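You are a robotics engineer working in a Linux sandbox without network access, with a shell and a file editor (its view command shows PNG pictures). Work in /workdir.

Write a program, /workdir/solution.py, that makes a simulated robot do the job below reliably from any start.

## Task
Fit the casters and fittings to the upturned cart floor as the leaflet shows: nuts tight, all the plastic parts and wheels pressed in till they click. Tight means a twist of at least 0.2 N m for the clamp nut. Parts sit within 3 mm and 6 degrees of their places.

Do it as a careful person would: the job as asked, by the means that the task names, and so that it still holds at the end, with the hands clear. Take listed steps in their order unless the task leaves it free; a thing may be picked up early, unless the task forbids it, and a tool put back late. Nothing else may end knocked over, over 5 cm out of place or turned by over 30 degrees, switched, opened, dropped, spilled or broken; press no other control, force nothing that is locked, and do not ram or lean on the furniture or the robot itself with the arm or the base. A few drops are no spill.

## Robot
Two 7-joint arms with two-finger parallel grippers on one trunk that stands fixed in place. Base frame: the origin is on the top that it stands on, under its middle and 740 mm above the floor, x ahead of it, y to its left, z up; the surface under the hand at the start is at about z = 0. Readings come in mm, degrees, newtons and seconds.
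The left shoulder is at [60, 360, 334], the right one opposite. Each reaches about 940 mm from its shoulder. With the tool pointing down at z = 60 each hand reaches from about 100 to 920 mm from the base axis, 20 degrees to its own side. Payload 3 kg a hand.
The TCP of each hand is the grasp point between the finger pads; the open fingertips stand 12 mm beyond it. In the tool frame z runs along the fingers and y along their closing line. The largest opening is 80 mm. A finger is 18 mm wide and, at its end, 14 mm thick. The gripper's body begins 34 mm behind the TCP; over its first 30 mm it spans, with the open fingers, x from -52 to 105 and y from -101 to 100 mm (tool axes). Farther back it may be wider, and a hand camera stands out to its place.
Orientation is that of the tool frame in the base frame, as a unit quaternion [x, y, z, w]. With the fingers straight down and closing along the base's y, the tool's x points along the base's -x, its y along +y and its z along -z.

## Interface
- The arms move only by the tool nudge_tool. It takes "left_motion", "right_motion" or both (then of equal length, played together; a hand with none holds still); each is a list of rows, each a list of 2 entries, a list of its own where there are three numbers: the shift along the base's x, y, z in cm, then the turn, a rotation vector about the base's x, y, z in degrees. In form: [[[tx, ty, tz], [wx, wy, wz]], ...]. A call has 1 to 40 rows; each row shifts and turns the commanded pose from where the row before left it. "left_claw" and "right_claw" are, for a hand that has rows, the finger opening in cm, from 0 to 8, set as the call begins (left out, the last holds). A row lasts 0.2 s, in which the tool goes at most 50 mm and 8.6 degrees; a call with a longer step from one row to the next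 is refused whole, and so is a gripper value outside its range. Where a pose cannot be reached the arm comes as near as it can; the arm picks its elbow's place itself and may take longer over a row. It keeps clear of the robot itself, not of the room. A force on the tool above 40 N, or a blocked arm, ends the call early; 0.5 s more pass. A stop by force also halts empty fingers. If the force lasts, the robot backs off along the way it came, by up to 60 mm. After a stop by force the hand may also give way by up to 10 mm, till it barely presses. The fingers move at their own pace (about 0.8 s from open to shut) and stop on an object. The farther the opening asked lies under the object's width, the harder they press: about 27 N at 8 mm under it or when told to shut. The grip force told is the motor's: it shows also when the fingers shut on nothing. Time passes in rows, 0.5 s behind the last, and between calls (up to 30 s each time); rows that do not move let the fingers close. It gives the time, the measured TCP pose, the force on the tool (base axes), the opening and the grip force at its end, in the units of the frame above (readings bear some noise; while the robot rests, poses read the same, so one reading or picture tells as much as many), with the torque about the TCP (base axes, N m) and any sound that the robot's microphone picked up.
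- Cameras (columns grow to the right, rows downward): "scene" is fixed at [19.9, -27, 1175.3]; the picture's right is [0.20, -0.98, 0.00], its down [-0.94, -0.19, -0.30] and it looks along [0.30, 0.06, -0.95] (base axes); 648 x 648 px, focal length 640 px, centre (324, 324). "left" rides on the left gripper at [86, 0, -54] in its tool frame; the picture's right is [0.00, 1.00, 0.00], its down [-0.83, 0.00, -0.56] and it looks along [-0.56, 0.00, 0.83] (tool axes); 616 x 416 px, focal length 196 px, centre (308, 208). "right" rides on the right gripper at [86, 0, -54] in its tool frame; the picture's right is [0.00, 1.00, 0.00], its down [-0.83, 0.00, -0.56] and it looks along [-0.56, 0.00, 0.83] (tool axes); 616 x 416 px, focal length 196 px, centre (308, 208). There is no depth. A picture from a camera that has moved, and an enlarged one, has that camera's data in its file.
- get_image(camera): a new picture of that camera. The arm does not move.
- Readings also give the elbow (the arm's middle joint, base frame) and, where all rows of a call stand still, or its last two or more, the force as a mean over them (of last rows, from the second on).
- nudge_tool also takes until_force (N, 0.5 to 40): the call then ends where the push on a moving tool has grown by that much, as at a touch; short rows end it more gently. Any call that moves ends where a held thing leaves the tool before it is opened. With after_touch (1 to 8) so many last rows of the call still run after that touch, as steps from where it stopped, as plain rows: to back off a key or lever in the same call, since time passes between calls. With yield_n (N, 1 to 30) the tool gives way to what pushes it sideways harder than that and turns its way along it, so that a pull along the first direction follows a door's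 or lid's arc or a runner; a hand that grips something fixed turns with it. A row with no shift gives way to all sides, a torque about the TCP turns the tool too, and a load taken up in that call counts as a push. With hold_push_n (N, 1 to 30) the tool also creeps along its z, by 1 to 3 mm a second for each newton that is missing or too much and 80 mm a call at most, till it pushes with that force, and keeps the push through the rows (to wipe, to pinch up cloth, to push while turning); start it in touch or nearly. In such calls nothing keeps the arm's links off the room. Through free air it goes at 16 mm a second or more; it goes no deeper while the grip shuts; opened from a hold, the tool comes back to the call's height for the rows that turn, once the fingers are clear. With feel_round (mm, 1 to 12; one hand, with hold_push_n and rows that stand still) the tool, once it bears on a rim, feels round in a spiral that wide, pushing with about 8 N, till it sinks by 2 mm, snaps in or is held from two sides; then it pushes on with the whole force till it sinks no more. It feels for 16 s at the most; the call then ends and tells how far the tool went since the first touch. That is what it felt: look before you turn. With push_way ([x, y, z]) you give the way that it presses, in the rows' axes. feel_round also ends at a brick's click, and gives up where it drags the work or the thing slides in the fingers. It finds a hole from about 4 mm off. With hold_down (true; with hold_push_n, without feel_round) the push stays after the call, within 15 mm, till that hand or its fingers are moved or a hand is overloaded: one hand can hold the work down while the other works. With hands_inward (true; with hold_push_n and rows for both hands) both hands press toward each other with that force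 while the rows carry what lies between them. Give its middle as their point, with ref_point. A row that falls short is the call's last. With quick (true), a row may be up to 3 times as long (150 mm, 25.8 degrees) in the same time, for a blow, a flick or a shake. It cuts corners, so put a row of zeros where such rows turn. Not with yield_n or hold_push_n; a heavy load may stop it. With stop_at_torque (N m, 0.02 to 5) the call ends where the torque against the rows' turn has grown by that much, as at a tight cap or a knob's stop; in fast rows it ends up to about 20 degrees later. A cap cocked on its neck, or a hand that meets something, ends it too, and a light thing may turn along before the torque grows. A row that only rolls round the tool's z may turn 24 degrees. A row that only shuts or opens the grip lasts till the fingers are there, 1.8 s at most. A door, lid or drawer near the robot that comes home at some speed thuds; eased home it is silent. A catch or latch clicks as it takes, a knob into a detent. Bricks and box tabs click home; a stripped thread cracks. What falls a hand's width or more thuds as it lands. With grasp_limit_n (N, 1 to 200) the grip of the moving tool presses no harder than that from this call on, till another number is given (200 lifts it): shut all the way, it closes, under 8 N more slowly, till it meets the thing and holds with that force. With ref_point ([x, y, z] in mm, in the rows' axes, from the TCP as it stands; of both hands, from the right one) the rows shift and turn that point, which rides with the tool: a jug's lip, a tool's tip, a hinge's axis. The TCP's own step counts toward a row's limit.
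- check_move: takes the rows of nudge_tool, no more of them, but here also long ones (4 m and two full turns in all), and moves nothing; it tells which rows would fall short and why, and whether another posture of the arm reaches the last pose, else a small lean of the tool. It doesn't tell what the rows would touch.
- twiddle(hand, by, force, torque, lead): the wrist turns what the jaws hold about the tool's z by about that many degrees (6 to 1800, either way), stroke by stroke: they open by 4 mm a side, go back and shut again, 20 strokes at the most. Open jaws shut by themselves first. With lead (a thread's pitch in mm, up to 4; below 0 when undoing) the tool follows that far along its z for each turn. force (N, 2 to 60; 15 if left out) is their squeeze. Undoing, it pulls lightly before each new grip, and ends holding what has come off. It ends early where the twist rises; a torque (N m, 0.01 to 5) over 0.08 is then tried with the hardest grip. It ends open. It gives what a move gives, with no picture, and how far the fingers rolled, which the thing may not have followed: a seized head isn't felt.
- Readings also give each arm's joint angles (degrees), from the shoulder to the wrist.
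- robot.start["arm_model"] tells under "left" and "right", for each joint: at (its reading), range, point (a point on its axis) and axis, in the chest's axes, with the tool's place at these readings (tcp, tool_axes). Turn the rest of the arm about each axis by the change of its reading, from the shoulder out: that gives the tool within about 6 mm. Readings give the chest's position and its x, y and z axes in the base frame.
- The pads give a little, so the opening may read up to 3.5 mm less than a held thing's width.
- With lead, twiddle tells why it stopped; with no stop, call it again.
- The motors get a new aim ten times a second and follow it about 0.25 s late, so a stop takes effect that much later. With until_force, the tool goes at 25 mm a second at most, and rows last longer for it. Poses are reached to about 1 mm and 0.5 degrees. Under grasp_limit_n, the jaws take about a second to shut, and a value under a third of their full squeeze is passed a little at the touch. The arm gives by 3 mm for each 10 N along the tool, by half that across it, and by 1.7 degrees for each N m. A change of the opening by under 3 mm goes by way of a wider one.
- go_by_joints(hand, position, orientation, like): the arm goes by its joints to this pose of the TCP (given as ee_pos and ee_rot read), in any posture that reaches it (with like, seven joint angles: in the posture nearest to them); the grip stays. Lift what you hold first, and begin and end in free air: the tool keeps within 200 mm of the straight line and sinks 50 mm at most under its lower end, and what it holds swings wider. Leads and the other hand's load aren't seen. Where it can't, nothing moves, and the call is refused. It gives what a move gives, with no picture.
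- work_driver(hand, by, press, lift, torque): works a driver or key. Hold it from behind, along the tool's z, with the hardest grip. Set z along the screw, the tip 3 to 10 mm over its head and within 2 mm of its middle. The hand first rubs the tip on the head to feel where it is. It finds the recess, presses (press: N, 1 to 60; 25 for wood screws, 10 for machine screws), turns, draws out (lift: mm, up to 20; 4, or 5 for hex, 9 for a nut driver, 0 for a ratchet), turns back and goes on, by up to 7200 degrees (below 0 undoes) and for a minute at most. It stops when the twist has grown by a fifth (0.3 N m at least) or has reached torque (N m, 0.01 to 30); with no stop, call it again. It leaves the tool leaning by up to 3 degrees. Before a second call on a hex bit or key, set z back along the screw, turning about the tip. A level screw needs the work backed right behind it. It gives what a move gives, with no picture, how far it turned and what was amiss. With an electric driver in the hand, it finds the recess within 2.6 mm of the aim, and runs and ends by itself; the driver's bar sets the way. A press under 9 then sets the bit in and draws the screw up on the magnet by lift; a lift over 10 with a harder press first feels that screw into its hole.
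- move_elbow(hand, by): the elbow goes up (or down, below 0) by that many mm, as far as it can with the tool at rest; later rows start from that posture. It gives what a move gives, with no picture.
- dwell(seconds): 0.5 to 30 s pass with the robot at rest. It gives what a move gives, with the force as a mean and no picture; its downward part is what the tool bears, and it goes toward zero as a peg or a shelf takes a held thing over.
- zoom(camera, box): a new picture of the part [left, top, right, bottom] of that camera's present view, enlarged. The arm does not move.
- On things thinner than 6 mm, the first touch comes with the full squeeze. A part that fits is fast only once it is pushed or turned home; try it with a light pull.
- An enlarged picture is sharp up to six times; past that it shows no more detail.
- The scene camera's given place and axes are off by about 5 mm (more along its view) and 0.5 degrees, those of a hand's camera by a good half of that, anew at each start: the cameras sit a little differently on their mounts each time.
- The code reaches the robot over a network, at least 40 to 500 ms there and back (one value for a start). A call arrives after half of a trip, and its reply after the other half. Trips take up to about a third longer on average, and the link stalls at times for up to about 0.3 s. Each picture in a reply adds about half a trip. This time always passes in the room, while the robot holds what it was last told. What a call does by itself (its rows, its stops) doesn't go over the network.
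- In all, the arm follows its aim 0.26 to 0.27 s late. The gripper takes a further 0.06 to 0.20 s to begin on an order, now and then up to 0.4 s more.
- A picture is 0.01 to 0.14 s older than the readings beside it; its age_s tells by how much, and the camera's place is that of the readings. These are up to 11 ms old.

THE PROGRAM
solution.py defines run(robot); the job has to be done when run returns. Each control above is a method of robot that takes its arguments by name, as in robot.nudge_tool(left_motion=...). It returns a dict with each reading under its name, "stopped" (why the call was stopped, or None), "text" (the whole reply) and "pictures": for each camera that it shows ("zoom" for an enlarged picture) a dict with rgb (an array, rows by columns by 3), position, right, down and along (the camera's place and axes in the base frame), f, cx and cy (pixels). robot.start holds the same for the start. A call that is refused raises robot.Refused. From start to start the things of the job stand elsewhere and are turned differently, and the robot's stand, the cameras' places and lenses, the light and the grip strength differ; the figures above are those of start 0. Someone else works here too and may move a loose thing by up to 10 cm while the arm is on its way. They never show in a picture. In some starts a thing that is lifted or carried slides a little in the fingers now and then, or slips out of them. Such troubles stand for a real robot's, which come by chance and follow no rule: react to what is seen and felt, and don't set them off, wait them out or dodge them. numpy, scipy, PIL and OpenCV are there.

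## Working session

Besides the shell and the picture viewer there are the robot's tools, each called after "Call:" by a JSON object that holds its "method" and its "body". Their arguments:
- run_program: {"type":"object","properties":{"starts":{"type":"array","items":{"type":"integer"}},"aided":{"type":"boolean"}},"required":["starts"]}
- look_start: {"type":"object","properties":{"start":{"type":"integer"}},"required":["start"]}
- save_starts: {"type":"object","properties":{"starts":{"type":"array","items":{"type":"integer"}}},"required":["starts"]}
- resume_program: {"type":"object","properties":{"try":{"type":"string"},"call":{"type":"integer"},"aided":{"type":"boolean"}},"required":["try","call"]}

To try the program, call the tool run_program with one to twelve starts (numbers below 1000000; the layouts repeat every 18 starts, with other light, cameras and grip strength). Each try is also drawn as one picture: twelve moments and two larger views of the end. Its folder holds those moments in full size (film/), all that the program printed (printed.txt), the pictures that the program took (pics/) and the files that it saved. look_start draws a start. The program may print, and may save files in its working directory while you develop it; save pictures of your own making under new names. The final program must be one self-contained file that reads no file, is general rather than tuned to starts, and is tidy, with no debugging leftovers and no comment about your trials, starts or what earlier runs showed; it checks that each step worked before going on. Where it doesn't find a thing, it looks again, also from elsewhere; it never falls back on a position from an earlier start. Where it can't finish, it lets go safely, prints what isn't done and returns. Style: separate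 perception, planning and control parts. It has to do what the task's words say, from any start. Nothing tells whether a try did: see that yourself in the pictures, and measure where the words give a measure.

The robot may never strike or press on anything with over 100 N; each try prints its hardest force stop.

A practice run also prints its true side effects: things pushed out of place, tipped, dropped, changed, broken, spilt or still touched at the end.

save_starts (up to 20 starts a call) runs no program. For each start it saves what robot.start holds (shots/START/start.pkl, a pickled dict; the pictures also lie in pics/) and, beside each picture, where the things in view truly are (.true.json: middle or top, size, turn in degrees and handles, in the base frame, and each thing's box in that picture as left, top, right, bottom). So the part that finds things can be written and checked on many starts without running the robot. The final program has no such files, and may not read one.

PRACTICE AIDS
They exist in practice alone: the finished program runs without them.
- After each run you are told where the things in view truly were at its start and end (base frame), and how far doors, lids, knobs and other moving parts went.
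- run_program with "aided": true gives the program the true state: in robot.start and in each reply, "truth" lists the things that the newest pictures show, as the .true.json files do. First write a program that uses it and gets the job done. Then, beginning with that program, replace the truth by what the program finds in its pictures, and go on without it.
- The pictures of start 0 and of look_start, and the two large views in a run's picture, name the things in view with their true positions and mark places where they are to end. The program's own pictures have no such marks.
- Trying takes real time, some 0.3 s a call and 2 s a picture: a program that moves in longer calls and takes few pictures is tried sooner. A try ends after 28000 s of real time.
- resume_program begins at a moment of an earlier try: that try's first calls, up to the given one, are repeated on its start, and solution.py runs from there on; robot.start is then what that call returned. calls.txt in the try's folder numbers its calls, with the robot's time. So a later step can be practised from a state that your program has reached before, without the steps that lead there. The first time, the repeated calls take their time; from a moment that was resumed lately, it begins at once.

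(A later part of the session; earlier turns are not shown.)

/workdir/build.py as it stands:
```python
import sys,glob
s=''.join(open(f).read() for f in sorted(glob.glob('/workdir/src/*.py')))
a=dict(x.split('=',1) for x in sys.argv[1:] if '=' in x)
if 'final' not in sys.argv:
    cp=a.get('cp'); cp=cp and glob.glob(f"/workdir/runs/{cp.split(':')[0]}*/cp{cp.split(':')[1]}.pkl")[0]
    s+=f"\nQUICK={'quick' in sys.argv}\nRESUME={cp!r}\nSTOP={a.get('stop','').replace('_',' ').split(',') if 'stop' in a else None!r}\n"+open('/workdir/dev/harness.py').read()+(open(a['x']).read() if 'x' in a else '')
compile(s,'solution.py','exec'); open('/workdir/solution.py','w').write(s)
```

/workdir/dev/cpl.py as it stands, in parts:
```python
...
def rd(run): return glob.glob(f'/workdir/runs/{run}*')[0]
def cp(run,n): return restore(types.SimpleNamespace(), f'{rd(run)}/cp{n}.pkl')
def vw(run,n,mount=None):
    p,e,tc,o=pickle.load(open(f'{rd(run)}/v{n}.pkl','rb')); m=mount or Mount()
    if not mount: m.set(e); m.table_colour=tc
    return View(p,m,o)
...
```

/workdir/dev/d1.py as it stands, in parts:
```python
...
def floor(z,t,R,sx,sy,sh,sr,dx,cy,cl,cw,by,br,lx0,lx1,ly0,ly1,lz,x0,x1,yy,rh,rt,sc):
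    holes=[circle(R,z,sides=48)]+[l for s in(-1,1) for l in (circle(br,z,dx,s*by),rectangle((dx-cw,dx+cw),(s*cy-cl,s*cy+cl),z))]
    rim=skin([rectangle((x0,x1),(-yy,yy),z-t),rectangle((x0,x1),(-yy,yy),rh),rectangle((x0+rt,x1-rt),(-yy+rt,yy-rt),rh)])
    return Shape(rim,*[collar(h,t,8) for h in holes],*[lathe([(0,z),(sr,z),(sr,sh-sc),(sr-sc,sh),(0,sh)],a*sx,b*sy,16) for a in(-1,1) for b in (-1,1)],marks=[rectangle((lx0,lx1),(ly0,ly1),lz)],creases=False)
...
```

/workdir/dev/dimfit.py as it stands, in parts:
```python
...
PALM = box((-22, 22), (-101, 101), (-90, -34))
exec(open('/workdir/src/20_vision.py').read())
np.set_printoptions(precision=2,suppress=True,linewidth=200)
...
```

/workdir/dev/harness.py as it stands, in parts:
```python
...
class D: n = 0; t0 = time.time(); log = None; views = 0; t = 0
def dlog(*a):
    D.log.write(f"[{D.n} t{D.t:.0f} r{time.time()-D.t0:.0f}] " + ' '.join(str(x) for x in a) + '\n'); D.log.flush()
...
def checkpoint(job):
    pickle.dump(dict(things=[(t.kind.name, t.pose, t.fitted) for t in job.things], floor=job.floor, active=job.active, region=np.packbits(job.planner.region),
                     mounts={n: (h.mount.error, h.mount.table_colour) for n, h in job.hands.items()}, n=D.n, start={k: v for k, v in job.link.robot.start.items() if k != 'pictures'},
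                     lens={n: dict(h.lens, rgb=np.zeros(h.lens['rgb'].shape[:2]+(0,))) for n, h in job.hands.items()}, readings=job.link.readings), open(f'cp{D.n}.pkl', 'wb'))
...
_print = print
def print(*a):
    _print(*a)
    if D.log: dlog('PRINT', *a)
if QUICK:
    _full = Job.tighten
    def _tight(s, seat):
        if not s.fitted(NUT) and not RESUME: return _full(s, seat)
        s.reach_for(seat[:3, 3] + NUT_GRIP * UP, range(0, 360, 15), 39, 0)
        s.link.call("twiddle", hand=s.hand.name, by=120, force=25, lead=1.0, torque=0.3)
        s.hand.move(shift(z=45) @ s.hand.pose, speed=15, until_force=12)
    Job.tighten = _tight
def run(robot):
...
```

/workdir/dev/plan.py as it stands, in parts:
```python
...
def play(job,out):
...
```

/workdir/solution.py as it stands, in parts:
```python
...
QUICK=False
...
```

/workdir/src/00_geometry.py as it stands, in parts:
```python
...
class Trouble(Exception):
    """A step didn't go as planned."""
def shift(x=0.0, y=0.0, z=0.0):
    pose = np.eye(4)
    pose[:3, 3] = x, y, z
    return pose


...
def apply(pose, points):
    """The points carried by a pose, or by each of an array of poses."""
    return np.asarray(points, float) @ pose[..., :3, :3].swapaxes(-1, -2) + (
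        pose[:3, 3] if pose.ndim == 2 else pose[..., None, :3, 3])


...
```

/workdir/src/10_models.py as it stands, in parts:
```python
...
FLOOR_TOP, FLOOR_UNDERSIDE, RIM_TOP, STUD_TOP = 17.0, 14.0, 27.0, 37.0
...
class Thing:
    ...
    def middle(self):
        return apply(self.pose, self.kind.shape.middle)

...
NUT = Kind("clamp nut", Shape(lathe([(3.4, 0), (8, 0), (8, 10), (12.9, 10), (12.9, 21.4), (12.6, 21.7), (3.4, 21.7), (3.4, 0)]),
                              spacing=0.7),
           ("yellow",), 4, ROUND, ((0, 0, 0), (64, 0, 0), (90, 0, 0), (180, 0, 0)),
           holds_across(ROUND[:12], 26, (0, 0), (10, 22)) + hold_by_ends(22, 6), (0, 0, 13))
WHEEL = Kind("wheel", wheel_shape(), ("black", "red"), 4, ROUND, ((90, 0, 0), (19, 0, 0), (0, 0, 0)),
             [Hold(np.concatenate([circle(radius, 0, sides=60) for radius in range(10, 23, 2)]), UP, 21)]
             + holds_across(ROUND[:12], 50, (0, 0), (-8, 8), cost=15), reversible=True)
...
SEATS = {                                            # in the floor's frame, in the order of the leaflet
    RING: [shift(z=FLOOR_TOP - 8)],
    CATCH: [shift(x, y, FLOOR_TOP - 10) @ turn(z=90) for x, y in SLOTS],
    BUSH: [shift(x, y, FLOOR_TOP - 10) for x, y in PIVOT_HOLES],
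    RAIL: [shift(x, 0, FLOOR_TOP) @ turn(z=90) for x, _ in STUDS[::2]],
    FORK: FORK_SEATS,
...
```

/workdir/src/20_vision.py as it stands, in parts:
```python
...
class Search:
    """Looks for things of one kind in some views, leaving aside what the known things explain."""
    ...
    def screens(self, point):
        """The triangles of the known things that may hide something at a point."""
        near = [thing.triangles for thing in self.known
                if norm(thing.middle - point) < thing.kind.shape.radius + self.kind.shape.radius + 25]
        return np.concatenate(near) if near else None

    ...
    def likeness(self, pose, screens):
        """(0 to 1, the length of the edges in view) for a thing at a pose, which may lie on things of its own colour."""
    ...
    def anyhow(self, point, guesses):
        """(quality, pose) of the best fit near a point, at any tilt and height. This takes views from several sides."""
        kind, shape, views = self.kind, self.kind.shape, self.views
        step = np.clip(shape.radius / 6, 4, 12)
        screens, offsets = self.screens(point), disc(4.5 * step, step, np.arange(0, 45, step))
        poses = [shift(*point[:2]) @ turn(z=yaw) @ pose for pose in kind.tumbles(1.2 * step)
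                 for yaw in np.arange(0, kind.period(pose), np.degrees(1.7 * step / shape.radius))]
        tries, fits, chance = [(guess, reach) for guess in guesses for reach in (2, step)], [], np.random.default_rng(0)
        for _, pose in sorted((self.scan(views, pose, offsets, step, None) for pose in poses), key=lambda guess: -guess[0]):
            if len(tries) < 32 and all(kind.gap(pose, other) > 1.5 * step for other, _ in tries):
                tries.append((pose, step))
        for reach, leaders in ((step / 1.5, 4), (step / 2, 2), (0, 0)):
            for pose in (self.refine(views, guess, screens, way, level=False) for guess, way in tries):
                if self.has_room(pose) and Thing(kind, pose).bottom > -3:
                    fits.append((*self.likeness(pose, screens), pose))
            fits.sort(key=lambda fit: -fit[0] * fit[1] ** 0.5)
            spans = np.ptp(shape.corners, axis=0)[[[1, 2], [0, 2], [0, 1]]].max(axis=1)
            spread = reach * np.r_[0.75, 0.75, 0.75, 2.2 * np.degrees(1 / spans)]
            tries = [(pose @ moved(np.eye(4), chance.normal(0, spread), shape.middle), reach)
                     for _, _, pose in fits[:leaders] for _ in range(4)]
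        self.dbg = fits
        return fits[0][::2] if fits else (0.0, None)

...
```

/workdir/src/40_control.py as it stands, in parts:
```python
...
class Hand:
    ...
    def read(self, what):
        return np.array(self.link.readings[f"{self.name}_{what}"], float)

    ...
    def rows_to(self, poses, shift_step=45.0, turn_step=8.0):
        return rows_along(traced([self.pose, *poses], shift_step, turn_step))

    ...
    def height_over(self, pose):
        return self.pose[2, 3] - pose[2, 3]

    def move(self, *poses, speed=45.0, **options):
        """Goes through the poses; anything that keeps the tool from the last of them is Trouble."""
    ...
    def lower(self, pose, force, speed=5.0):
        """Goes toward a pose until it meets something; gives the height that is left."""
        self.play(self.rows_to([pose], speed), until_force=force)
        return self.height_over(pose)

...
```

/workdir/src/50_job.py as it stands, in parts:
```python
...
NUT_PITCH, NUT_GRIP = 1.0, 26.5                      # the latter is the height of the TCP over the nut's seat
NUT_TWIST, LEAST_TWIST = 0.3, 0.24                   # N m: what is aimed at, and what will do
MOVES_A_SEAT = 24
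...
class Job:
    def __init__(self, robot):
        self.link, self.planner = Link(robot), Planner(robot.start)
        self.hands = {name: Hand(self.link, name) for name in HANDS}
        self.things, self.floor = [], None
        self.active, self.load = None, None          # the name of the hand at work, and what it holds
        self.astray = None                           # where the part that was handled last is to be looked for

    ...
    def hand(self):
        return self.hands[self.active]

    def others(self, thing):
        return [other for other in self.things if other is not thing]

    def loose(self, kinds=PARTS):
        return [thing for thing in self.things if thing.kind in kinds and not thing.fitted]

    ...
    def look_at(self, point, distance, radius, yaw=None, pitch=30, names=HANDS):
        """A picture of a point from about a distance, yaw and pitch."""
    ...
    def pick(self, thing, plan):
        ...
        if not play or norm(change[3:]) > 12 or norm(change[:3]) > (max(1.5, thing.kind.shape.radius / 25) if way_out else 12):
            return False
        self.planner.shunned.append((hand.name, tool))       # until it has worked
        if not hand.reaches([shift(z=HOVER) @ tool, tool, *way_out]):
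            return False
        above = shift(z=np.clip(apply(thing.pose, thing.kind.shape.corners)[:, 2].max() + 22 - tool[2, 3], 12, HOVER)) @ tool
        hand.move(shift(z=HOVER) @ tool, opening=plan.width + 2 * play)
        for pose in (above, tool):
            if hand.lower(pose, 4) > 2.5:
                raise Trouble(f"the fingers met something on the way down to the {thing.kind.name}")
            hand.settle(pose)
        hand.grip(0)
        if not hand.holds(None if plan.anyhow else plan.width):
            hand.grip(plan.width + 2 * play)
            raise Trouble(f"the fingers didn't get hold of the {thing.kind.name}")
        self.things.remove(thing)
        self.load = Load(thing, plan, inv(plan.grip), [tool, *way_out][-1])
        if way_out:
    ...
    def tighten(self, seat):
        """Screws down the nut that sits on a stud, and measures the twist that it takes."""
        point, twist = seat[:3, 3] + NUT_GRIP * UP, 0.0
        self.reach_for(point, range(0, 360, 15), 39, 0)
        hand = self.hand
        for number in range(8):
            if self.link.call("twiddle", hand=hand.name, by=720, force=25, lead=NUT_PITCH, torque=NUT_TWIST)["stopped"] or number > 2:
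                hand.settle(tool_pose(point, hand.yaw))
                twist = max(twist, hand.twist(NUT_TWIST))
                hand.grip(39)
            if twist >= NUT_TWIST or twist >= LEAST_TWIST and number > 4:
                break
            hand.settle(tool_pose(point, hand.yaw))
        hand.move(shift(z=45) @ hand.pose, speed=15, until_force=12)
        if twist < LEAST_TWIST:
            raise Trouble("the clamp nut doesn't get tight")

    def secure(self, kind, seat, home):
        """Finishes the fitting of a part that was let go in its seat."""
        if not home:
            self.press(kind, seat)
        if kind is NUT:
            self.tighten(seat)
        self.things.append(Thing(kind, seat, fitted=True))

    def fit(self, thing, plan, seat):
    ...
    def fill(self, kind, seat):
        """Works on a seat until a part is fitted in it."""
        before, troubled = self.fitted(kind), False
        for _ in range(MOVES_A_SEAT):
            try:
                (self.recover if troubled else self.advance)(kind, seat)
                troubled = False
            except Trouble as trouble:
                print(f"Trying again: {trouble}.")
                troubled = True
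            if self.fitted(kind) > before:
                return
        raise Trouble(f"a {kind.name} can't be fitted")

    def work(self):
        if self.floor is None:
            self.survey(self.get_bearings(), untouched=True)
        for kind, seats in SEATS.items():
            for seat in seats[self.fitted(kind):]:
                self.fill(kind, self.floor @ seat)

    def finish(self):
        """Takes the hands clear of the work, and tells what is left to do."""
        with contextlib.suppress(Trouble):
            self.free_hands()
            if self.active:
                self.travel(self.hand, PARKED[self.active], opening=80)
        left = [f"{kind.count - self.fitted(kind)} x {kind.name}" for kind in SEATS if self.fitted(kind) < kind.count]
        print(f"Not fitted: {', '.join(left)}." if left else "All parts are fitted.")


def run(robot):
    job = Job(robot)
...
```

View /workdir/runs/041_start30/film.png

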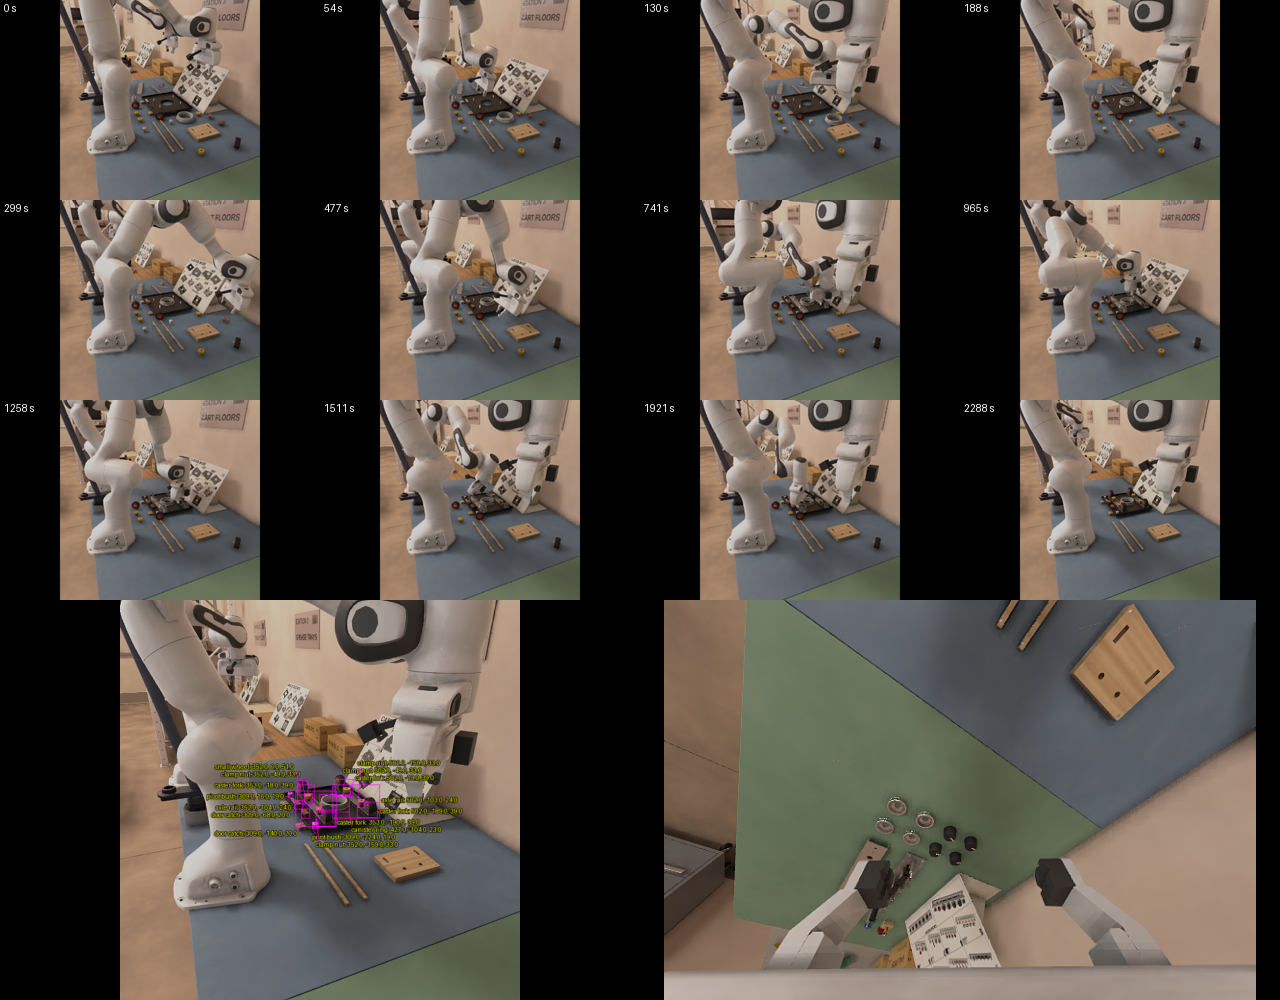

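```bash
cd /workdir; grep -n "CP clamp" runs/041_start30/log.txt | cut -c1-60; W=330 ./L 041_start30 0 2000 | awk '/CP clamp/{n++} n==2' | grep -E "twidd|\] . 5 \[0. 0. 0.\]|claw" | tail -32 | sed -E 's/\{hand.*torque: 0.3\}//' | cut -c1-300; tail -3 runs/041_start30/calls.txt | cut -c1-200
```

```text
576:[542 t923 r1091] CP clamp nut [502.14 -49.28  21.5 ]
622:[588 t1153 r1400] CP clamp nut [ 502.3  -159.28   21.5 ]
698:[664 t1466 r1717] CP clamp nut [352.14 -49.5   21.5 ]
755:[721 t1711 r1998] CP clamp nut [ 352.3 -159.5   21.5]
[618 t1202] r 1 [0. 0. 0.] {claw: 3.56} (501.1,-158.8,48.9 y-53.7 p0.2) F [-0.5, -0.5, 0.1] M [-0.03, -0.01, 0.01] w 35.8 
[621 t1206] r 1 [ 1.1 -0.68 -20.8 ] {claw: 3.9} (502.8,-159.6,73.2 y-59.7 p0.2) F [-0.5, 0.2, 0.0] M [0.0, 0.0, 0.0] w 38.5 
[623 t1258] twidd r 0  (502.1,-158.7,45.9 y-60.3 p0.3) F [0.0, -0.1, -0.6] M [0.01, 0.01, -0.02] w 37.8 fingers rolled: 720.0 | strokes: 5 {fingers rolled: 720.0, strokes: 5}
[625 t1310] twidd r 0  (501.8,-158.8,47.7 y-60.5 p-0.3) F [-0.1, -0.2, 0.0] M [-0.01, -0.02, -0.01] w 37.8 fingers rolled: 720.0 | strokes: 5 {fingers rolled: 720.0, strokes: 5}
[627 t1361] twidd r 0  (502.0,-158.5,47.2 y-60.9 p-0.4) F [-0.2, -0.1, 0.5] M [0.02, -0.01, 0.02] w 37.8 fingers rolled: 720.0 | strokes: 5 {fingers rolled: 720.0, strokes: 5}
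[633 t1380] twidd r 0  (502.0,-159.9,47.6 y-83.4 p0.2) F [-0.3, 0.0, -0.1] M [0.02, 0.0, 0.02] w 37.8 the twist at the wrist rose to the torque asked for fingers rolled: 11.0 | strokes: 2 | stopped: the twist at the wrist rose to the torque asked for {fingers rolled: 11.0,
[634 t1381] r 1 [0. 0. 0.] {claw: 0.0} (502.0,-159.9,47.5 y-83.4 p0.2) F [-0.7, 0.1, 0.8] M [0.03, -0.16, 0.01] w 23.6 
[635 t1382] r 5 [0. 0. 0.] (501.9,-159.6,47.5 y-85.8 p0.2) F [2.4, -1.1, 1.2] M [0.07, 0.11, 0.22] w 23.6 
[636 t1385] r 5 [0. 0. 0.] (501.9,-159.4,47.6 y-89.0 p0.2) F [-0.2, 0.4, -0.2] M [-0.08, -0.14, 0.23] w 23.7 
[637 t1387] r 5 [0. 0. 0.] (501.9,-159.6,47.7 y-91.9 p0.3) F [1.3, -0.4, 0.2] M [0.07, 0.03, 0.08] w 24.0 
[638 t1388] r 5 [0. 0. 0.] (501.8,-159.6,47.9 y-94.9 p0.3) F [0.2, 0.1, 0.0] M [-0.03, -0.14, 0.19] w 24.3 
[639 t1391] r 5 [0. 0. 0.] (501.8,-159.8,47.9 y-98.1 p0.2) F [-1.1, 0.2, 0.9] M [-0.06, -0.2, 0.15] w 24.5 
[640 t1392] r 5 [0. 0. 0.] (501.8,-159.8,47.8 y-100.9 p0.3) F [-3.4, 0.4, 1.4] M [0.12, 0.11, 0.14] w 24.8 
[641 t1394] r 1 [0. 0. 0.] {claw: 3.9} (501.8,-159.8,47.8 y-101.4 p0.4) F [-0.3, 0.8, -0.1] M [-0.03, 0.02, 0.0] w 38.8 
[643 t1419] twidd r 0  (501.9,-160.1,47.4 y90.0 p-0.5) F [0.1, -0.3, -0.1] M [0.0, -0.02, 0.03] w 38.8 the twist at the wrist rose to the torque asked for fingers rolled: 45.0 | strokes: 2 | stopped: the twist at the wrist rose to the torque asked for {fingers rolled: 45.0
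[647 t1424] r 1 [0. 0. 0.] {claw: 0.0} (501.8,-159.3,47.2 y90.0 p-0.1) F [-2.5, 0.0, -0.2] M [0.03, -0.2, -0.05] w 23.6 
[648 t1425] r 5 [0. 0. 0.] (501.8,-159.4,47.2 y87.7 p0.0) F [-1.4, 1.1, -0.4] M [-0.07, -0.07, 0.24] w 23.6 
[649 t1427] r 5 [0. 0. 0.] (501.8,-159.2,47.2 y84.6 p0.3) F [-5.0, -1.4, 1.7] M [0.05, 0.13, 0.25] w 23.9 
[650 t1429] r 5 [0. 0. 0.] (501.7,-159.7,47.1 y81.6 p0.0) F [-4.2, -0.1, 0.9] M [0.11, 0.16, 0.19] w 23.9 
[651 t1431] r 5 [0. 0. 0.] (501.8,-159.2,47.1 y78.4 p0.1) F [-4.4, -0.6, 1.6] M [0.02, -0.04, 0.22] w 24.3 
[652 t1432] r 5 [0. 0. 0.] (501.8,-159.1,47.1 y75.5 p0.1) F [-4.7, -1.7, 0.2] M [-0.11, -0.14, 0.16] w 24.9 
[653 t1434] r 5 [0. 0. 0.] (501.9,-158.9,47.1 y72.5 p-0.2) F [-3.0, 0.9, -0.7] M [0.03, 0.1, 0.08] w 24.9 
[654 t1435] r 1 [0. 0. 0.] {claw: 3.9} (502.9,-159.0,48.2 y71.9 p-0.3) F [-0.2, -0.5, 0.4] M [0.0, 0.0, 0.0] w 39.1 
[655 t1450] twidd r 0  (501.9,-159.3,47.7 y85.9 p-0.4) F [0.5, -0.7, 0.0] M [-0.02, 0.02, 0.01] w 39.3 the twist at the wrist rose to the torque asked for fingers rolled: 38.0 | strokes: 2 | stopped: the twist at the wrist rose to the torque asked for {fingers rolled: 38.0
[656 t1451] r 1 [0. 0. 0.] {claw: 0.0} (501.9,-159.3,47.6 y85.9 p-0.4) F [0.6, 0.5, 0.2] M [-0.11, -0.06, -0.01] w 23.6 
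[657 t1453] r 5 [0. 0. 0.] (501.9,-158.9,47.6 y83.2 p-0.4) F [2.6, 0.2, 0.0] M [-0.07, -0.03, 0.19] w 23.7 
[658 t1455] r 5 [0. 0. 0.] (501.9,-159.1,47.6 y80.2 p-0.5) F [1.0, 3.0, 1.0] M [0.08, 0.14, 0.16] w 24.2 
[659 t1457] r 5 [0. 0. 0.] (501.8,-159.5,47.6 y77.0 p-0.5) F [-0.2, -0.6, -0.4] M [-0.02, 0.01, 0.17] w 24.2 
[660 t1458] r 5 [0. 0. 0.] (501.8,-159.2,47.6 y74.1 p-0.6) F [1.7, 0.3, -0.4] M [0.06, 0.02, 0.14] w 24.5 
[661 t1460] r 5 [0. 0. 0.] (501.7,-159.6,47.5 y71.0 p-0.7) F [-0.5, -0.5, 0.6] M [-0.03, -0.1, 0.23] w 25.2 
[662 t1462] r 5 [0. 0. 0.] (501.9,-159.0,47.5 y68.0 p-0.4) F [-1.0, -2.4, 0.7] M [-0.11, -0.05, 0.1] w 25.3 
[663 t1464] r 1 [0. 0. 0.] {claw: 3.9} (502.0,-158.8,47.6 y68.0 p-0.4) F [-0.6, 0.0, -0.4] M [-0.01, 0.01, -0.01] w 39.3 
968 2282.1 s nudge_tool
969 2282.5 s check_move
970 2288.1 s nudge_tool
```

```bash
cd /workdir; for s in 20 29 30; do echo == $s; ./S 041_start$s | grep -v -E "find_parts|survey" | cut -c1-170; done
```

```text
== 20
[152 t262] > press bush
[185 t309] > press bush
[218 t361] > press rail
[290 t475] ! fit TROUBLE the right hand didnt get there: it fell short
[652 t1784] ! fit TROUBLE the fingers met something on the way down to the wheel
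== 29
[221 t395] > press bush
[239 t434] ! fit TROUBLE the fingers met something on the way down to the rail
[276 t496] > press rail
[419 t721] > set_aside fork@[180 259 19]L0,<left c66 w31 p6.0,6 o0
== 30
[56 t119] ! fit TROUBLE the ring is not where it was
[122 t230] > set_aside catch@[ 585 -366 12]L0,<right c5 w16 p6.0,6 o0
[219 t377] > press bush
[225 t386] > set_aside bush@[ 186. -347 11]L0,<right c29 w18 p6.0,6 o0
[290 t494] > press bush
[326 t569] > press rail
[366 t640] > press rail
[478 t811] > set_aside fork@[160 274 19]L0,<left c40 w30 p6.0,6 o0
[499 t844] ! set_aside TROUBLE the fork has slid too far in the fingers
[811 t2017] r 24 [-35.74 628.02 -1 ] (551.0,-465.3,171 y53 p0.1) F [-0.7, 2.9, 0] M [-0.17, 0.05, -0.01] w 0 stopped in row 8 (right hand): the held thing left the tool; 
[811 t2017] ! fit TROUBLE the right hand didnt get there: stopped in row 8 (right hand): the held thing left the tool
[811 t2017] PRINT Trying again: the right hand didnt get there: stopped in row 8 (right hand): the held thing left the tool.
[908 t2182] > set_aside wheel@[ 98 -208 24]L0,<left c42 w50 p6.0,6 o0
```

```bash
cd /workdir; ./L 041_start20 282 291 | cut -c1-200; echo; ./L 041_start20 643 653; ./L 041_start20 660 666 | grep -E "near|find_p|fit"; echo; ./L 041_start29 230 240;  ./L 041_start29 245 262 | grep -E "near|find_p|fit"; echo; ./L 037_start3 1143 1149; ./L 037_start3 1135 1135 | grep fit
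```

```text
[282 t456] l 4 [ 0. 0. 45.] {uf: 12} (502.8,201.1,92.3 y-90.2 p0.5) F [0.3, 0.2, 0.5] M [-0.01, -0.03, 0.01] w 42.0 
[282 t456] CP caster fork [502.39 10.67 19. ]
[282 t456] > fit caster fork@[194.2 193.8 19.9]L0,<right c25 w30 p6.0,6.0 o0 to(502.5,-11.8,47.5 y90.2 p-10.0)>,(502.4,10.7,19.0 y-179.8 p180.0)
[284 t464] l 24 [-212.8 498.9 247.7] {claw: 8.0} (289.7,697.7,339.5 y55.4 p0.1) F [0.0, -0.3, 0.2] M [0.06, 0.05, 0.04] w 79.9 
[285 t465] r 1 [0. 0. 0.] {claw: 8.0} (289.9,-699.3,340.3 y-54.8 p0.3) F [-0.4, 0.6, 0.5] M [0.0, -0.03, -0.02] w 79.9 
[286 t465] check right right hand would fall short: row 1 (row 1: joint 4 at its end (1 is at the shoulder); short by 671.0 mm and 98.0 degrees; another posture of the arm reaches the last p
[289 t474] r 40 [ -11.12 753.02 -209.86] (279.7,56.0,131.5 y131.9 p-7.9) F [-0.2, 1.5, -0.6] M [0.0, 0.03, -0.02] w 79.9 
[290 t475] r 8 [-62.65 135.28 -41.97] (256.1,111.9,114.8 y146.4 p-8.8) F [0.2, -0.2, -1.3] M [-0.02, 0.02, -0.04] w 79.9 right hand out of reach, approached as far as the arm can: row 4 (row
[290 t475] ! fit TROUBLE the right hand didnt get there: it fell short
[290 t475] PRINT Trying again: the right hand didnt get there: it fell short.
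[290 t475] > recover caster fork,(502.4,10.7,19.0 y-179.8 p180.0)
[290 t475] CP caster fork [502.39 10.67 19. ]
[290 t475] > fit caster fork@[194.2 193.8 19.9]L0,<right c22 w30 p6.0,6.0 o0 to(502.5,-11.8,47.5 y90.2 p-10.0)>,(502.4,10.7,19.0 y-179.8 p180.0)
[291 t478] r 1 [0. 0. 0.] {claw: 8.0} (255.8,111.9,114.7 y146.4 p-8.9) F [0.6, -0.4, -0.1] M [-0.03, 0.03, -0.03] w 79.9 

[643 t1776] r 1 [0. 0. 0.] {claw: 8.0} (351.8,42.2,92.3 y27.9 p-0.1) F [0.7, -0.3, -0.6] M [-0.02, 0.02, -0.02] w 79.9 
[647 t1778] r 4 [-136.46 8.14 16.5 ] (214.3,48.9,107.9 y4.4 p0.2) F [-0.1, 0.2, -1.3] M [-0.02, 0.01, 0.03] w 79.9 
[648 t1779] r 1 [0. 0. 0.] (214.7,49.0,107.8 y4.5 p0.3) F [0.5, 0.3, 0.3] M [0.0, 0.05, 0.01] w 79.9 
[649 t1779] = near wheel q0.72 wheel@[215.3 50.5 24.9]L0 was [215.3 50.3 24.9]
[651 t1781] r 1 [0.57 1.53 1. ] {claw: 3.3} (215.4,50.4,108.7 y5.3 p-0.1) F [-0.2, -0.1, 0.1] M [0.0, -0.02, 0.01] w 33.5 
[652 t1784] r 8 [ -0.13 0.13 -36.9 ] {uf: 4} (216.0,50.6,74.5 y5.3 p-0.0) F [-0.9, 0.1, -0.1] M [0.0, -0.02, 0.02] w 33.5 
[652 t1784] ! fit TROUBLE the fingers met something on the way down to the wheel
[652 t1784] PRINT Trying again: the fingers met something on the way down to the wheel.
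[652 t1784] > recover wheel,(501.8,206.7,50.5 y0.2 p-90.0)
[653 t1786] r 3 [ 0. 0. 35.5] {uf: 15} (215.9,50.2,109.0 y5.3 p-0.0) F [-0.2, 0.6, -0.2] M [-0.01, 0.01, 0.01] w 33.5 
[653 t1786] > look_anew [215.34 50.34 24.9 ]
[653 t1786] > look_at [215.34 50.34 15. ],240,190,5.27,20
[661 t1796] = near wheel q0.69 wheel@[ 141.7 -149.5 24.9]L0 was [ 140.7 -150.2 24.9]
[661 t1796] = find_parts wheel 1 [[0.70,wheel@[215.8 50. 24.9]L0],[0.11,wheel@[398.7 97.6 34.2]L1]]
[661 t1796] > fit wheel@[215.8 50. 24.9]L0,<right c6 w21 p6.0,6.0 o0 to(501.8,206.7,74.4 y90.2 p0.0)>,(501.8,206.7,50.5 y0.2 p-90.0)

[230 t422] l 1 [0. 0. 0.] {claw: 8.0} (307.9,-223.9,87.7 y15.1 p-0.0) F [0.4, 0.1, 0.3] M [0.02, -0.03, 0.01] w 80.2 
[234 t428] l 24 [144.97 449.39 -9.8 ] (454.4,227.5,77.0 y-101.6 p-0.0) F [-0.6, 0.4, 0.2] M [-0.02, 0.0, 0.01] w 80.2 
[235 t429] l 1 [0. 0. 0.] (454.4,226.5,77.2 y-101.4 p0.1) F [-0.5, 0.8, 0.2] M [0.02, 0.02, 0.02] w 80.2 
[236 t429] = near axle rail q0.71 axle rail@[443.8 182.9 6.9]L0 was [444.1 182.4 6.9]
[238 t432] l 1 [-2.04 -0.4 0.7 ] {claw: 5.2} (451.9,225.3,77.7 y-101.8 p0.1) F [0.9, 0.1, -0.2] M [0.01, 0.0, 0.01] w 51.9 
[239 t434] l 9 [ 0.46 0.8 -41.9 ] {uf: 4} (451.8,225.5,39.3 y-101.2 p0.0) F [0.4, -0.1, 1.1] M [0.03, 0.01, 0.03] w 51.9 
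[239 t434] ! fit TROUBLE the fingers met something on the way down to the axle rail
[239 t434] PRINT Trying again: the fingers met something on the way down to the axle rail.
[239 t434] > recover axle rail,(501.7,-104.3,17.0 y90.0 p180.0)
[240 t438] l 5 [ 0. 0. 70.7] {uf: 15} (453.2,225.2,109.9 y-101.2 p0.0) F [-0.1, 0.3, 0.2] M [-0.01, -0.04, 0.0] w 51.9 
[240 t438] > look_anew [444.06 182.38 6.9 ]
[240 t438] > look_at [444.06 182.38 15. ],240,190,-101.20,20
[248 t448] = near axle rail q0.38 axle rail@[338.4 414. 6.9]L0 was [338.7 409.9 6.9]
[248 t448] = find_parts axle rail 1 [[0.75,axle rail@[443.6 182.8 6.9]L0]]
[248 t448] > fit axle rail@[443.6 182.8 6.9]L0,<left c26 w40 p6.0,6.0 o0 to(501.7,-148.3,42.9 y-90.0 p0.0)>,(501.7,-104.3,17.0 y90.0 p180.0)
[255 t462] = near axle rail q0.70 axle rail@[444. 182.7 6.9]L0 was [443.6 182.8 6.9]

[1143 t3121] l 1 [-0.07 0.97 -1.1 ] {claw: 3.3} (409.8,-365.3,108.9 y8.7 p0.0) F [0.6, -1.1, 0.3] M [-0.01, 0.04, 0.0] w 32.8 
[1144 t3124] l 8 [ -0.57 -0.03 -37.1 ] {uf: 4} (407.5,-365.1,71.5 y8.7 p0.0) F [-0.4, 0.7, 0.5] M [0.01, 0.0, 0.0] w 32.8 
[1145 t3125] l 2 [2. 0. 0.] (409.6,-363.9,71.4 y8.7 p0.0) F [-0.5, -0.1, -0.5] M [0.02, -0.02, 0.01] w 32.8 
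[1146 t3127] l 2 [ 0. -1. 0.] (409.5,-364.0,71.3 y8.7 p0.0) F [-0.5, -0.2, -0.1] M [-0.02, 0.03, -0.02] w 32.8 
[1147 t3129] l 2 [ 0. -1. 0.] (409.5,-364.0,71.3 y8.7 p0.0) F [-0.6, -0.1, -0.1] M [0.0, -0.02, 0.0] w 32.8 
[1148 t3130] l 2 [ 0. -1. 0.] (409.5,-365.2,71.8 y8.7 p0.1) F [0.8, 0.4, 0.0] M [0.02, 0.0, 0.01] w 32.8 
[1149 t3132] l 5 [ -0.27 -0.13 -23. ] {uf: 4} (408.8,-364.5,67.7 y8.8 p0.1) F [-0.6, 0.4, 0.2] M [-0.03, -0.03, 0.01] w 32.8 left hand out of reach, approached as far as the arm can: row 2 (
[1149 t3132] ! fit TROUBLE the fingers met something on the way down to the wheel
[1149 t3132] PRINT Trying again: the fingers met something on the way down to the wheel.
[1149 t3132] > recover wheel,(502.3,205.9,50.5 y-0.0 p-90.0)
[1135 t3105] > fit wheel@[ 409.4 -365.4 24.9]L0,<left c6 w21 p6.0,6.0 o0 to(502.3,205.9,74.4 y-90.0 p-0.0)>,(502.3,205.9,50.5 y-0.0 p-90.0)
```

```bash
cd /workdir; cp -r src src_bak_0705; python - <<'E'
p='src/50_job.py'; s=open(p).read()
s=s.replace('''            if hand.lower(pose, 4) > 2.5:
                raise''','''            stopped = hand.play(hand.rows_to([pose], 5), until_force=4)
            if hand.height_over(pose) > (2.5 if stopped else 6):
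                raise''')
s=s.replace("NUT_TWIST, LEAST_TWIST = 0.3, 0.24                   # N m: what is aimed at, and what will do","NUT_TWIST, LEAST_TWIST = 0.3, 0.21                   # N m: what is aimed at, and what will do where the fingers slip")
s=s.replace("            if twist >= NUT_TWIST or twist >= LEAST_TWIST and number > 4:\n","            if twist >= np.interp(number, (3, 6), (NUT_TWIST, LEAST_TWIST)):\n")
s=s.replace('''            raise Trouble("the clamp nut doesn't get tight")
''','''            raise Trouble("the clamp nut doesn't get tight")
        return twist
''')
s=s.replace('''        if kind is NUT:
            self.tighten(seat)
        self.things.append(Thing(kind, seat, fitted=True))
''','''        proof = f"tight at {self.tighten(seat):.2f} N m" if kind is NUT else "clicked" if self.link.clicked else "felt home"
        self.things.append(Thing(kind, seat, fitted=True))
        self.proofs[kind].append(proof)
''')
s=s.replace('''        self.things, self.floor = [], None
''','''        self.things, self.floor = [], None
        self.proofs = {kind: [] for kind in SEATS}   # how each fitted part was found to be home
''')
s=s.replace('''        raise Trouble(f"a {kind.name} can't be fitted")''','''        raise Trouble(f"{kind.name} {before + 1} can't be fitted")''')
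s=s.replace("            except Trouble as trouble:\n                print(f\"Trying again","            except (Trouble, ValueError) as trouble:\n                print(f\"Trying again")
s=s.replace('''                self.fill(kind, self.floor @ seat)
''','''                self.fill(kind, self.floor @ seat)
            print(f"Fitted {kind.count} x {kind.name}: {', '.join(self.proofs[kind])}.")
        self.look_over()

    def look_over(self):
        """Takes a last look at the work, and tells of any part that doesn't show in its seat."""
        views = [self.look_at(apply(self.floor, (0, 0, RIM_TOP)), 260, 190, yaw, 20) for yaw in (60, -60)]
        for thing in self.things:
            if thing.fitted:
                search = Search(views, thing.kind, self.others(thing))
                if search.likeness(thing.pose, search.screens(thing.middle))[0] < 0.1:
                    print(f"The {thing.kind.name} at {thing.middle.round()} doesn't show in its seat.")
''')
open(p,'w').write(s)
p='src/20_vision.py'; s=open(p).read()
s=s.replace("        self.dbg = fits\n","")
open(p,'w').write(s)
p='dev/harness.py'; s=open(p).read()
s=s.replace("if QUICK:\n","""_lo = Job.look_over
def _look_over(s):
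    checkpoint(s); dlog('LAST'); return _lo(s)
Job.look_over = _look_over
if QUICK:
""").replace('''        s.hand.move(shift(z=45) @ s.hand.pose, speed=15, until_force=12)
    Job.tighten''','''        s.hand.move(shift(z=45) @ s.hand.pose, speed=15, until_force=12); return 0
    Job.tighten''').replace("    _print(*a)\n    if D.log","    if not str(a[0]).startswith('Fitted '): _print(*a)\n    if D.log")
open(p,'w').write(s)
E
python build.py; cd dev; export OMP_NUM_THREADS=1 OPENBLAS_NUM_THREADS=1; cat > t35.py <<'E'
from plan import *
job=cp('041_start30',sorted(int(os.path.basename(f)[2:-4]) for f in glob.glob(rd('041_start30')+'/cp*'))[-1])
t=job.loose()[0]; t.pose=job.floor@SEATS[WHEEL][3]; t.fitted=True
ids=sorted(int(os.path.basename(f)[1:-4]) for f in glob.glob(rd('041_start30')+'/v*'))[-2:]; V=iter([vw('041_start30',i) for i in ids])
job.look_at=lambda *a:next(V); job.look_over()
E
python t35.py | tail -3
```

```text
The wheel at [502.   6.  50.] doesn't show in its seat.
The wheel at [ 502. -214.   50.] doesn't show in its seat.
The wheel at [352.   6.  50.] doesn't show in its seat.
```

```bash
cd /workdir && ls && wc -l src/*.py
```

```text
K
L
S
build.py
dev
lst.py
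mont.py
pics
runs
shots
solution.py
src
src_bak_0330
src_bak_0500
src_bak_0545
src_bak_0705
start0
tile.py
view
   197 src/00_geometry.py
   251 src/10_models.py
   521 src/20_vision.py
   466 src/30_planning.py
   160 src/40_control.py
   549 src/50_job.py
  2144 total
```

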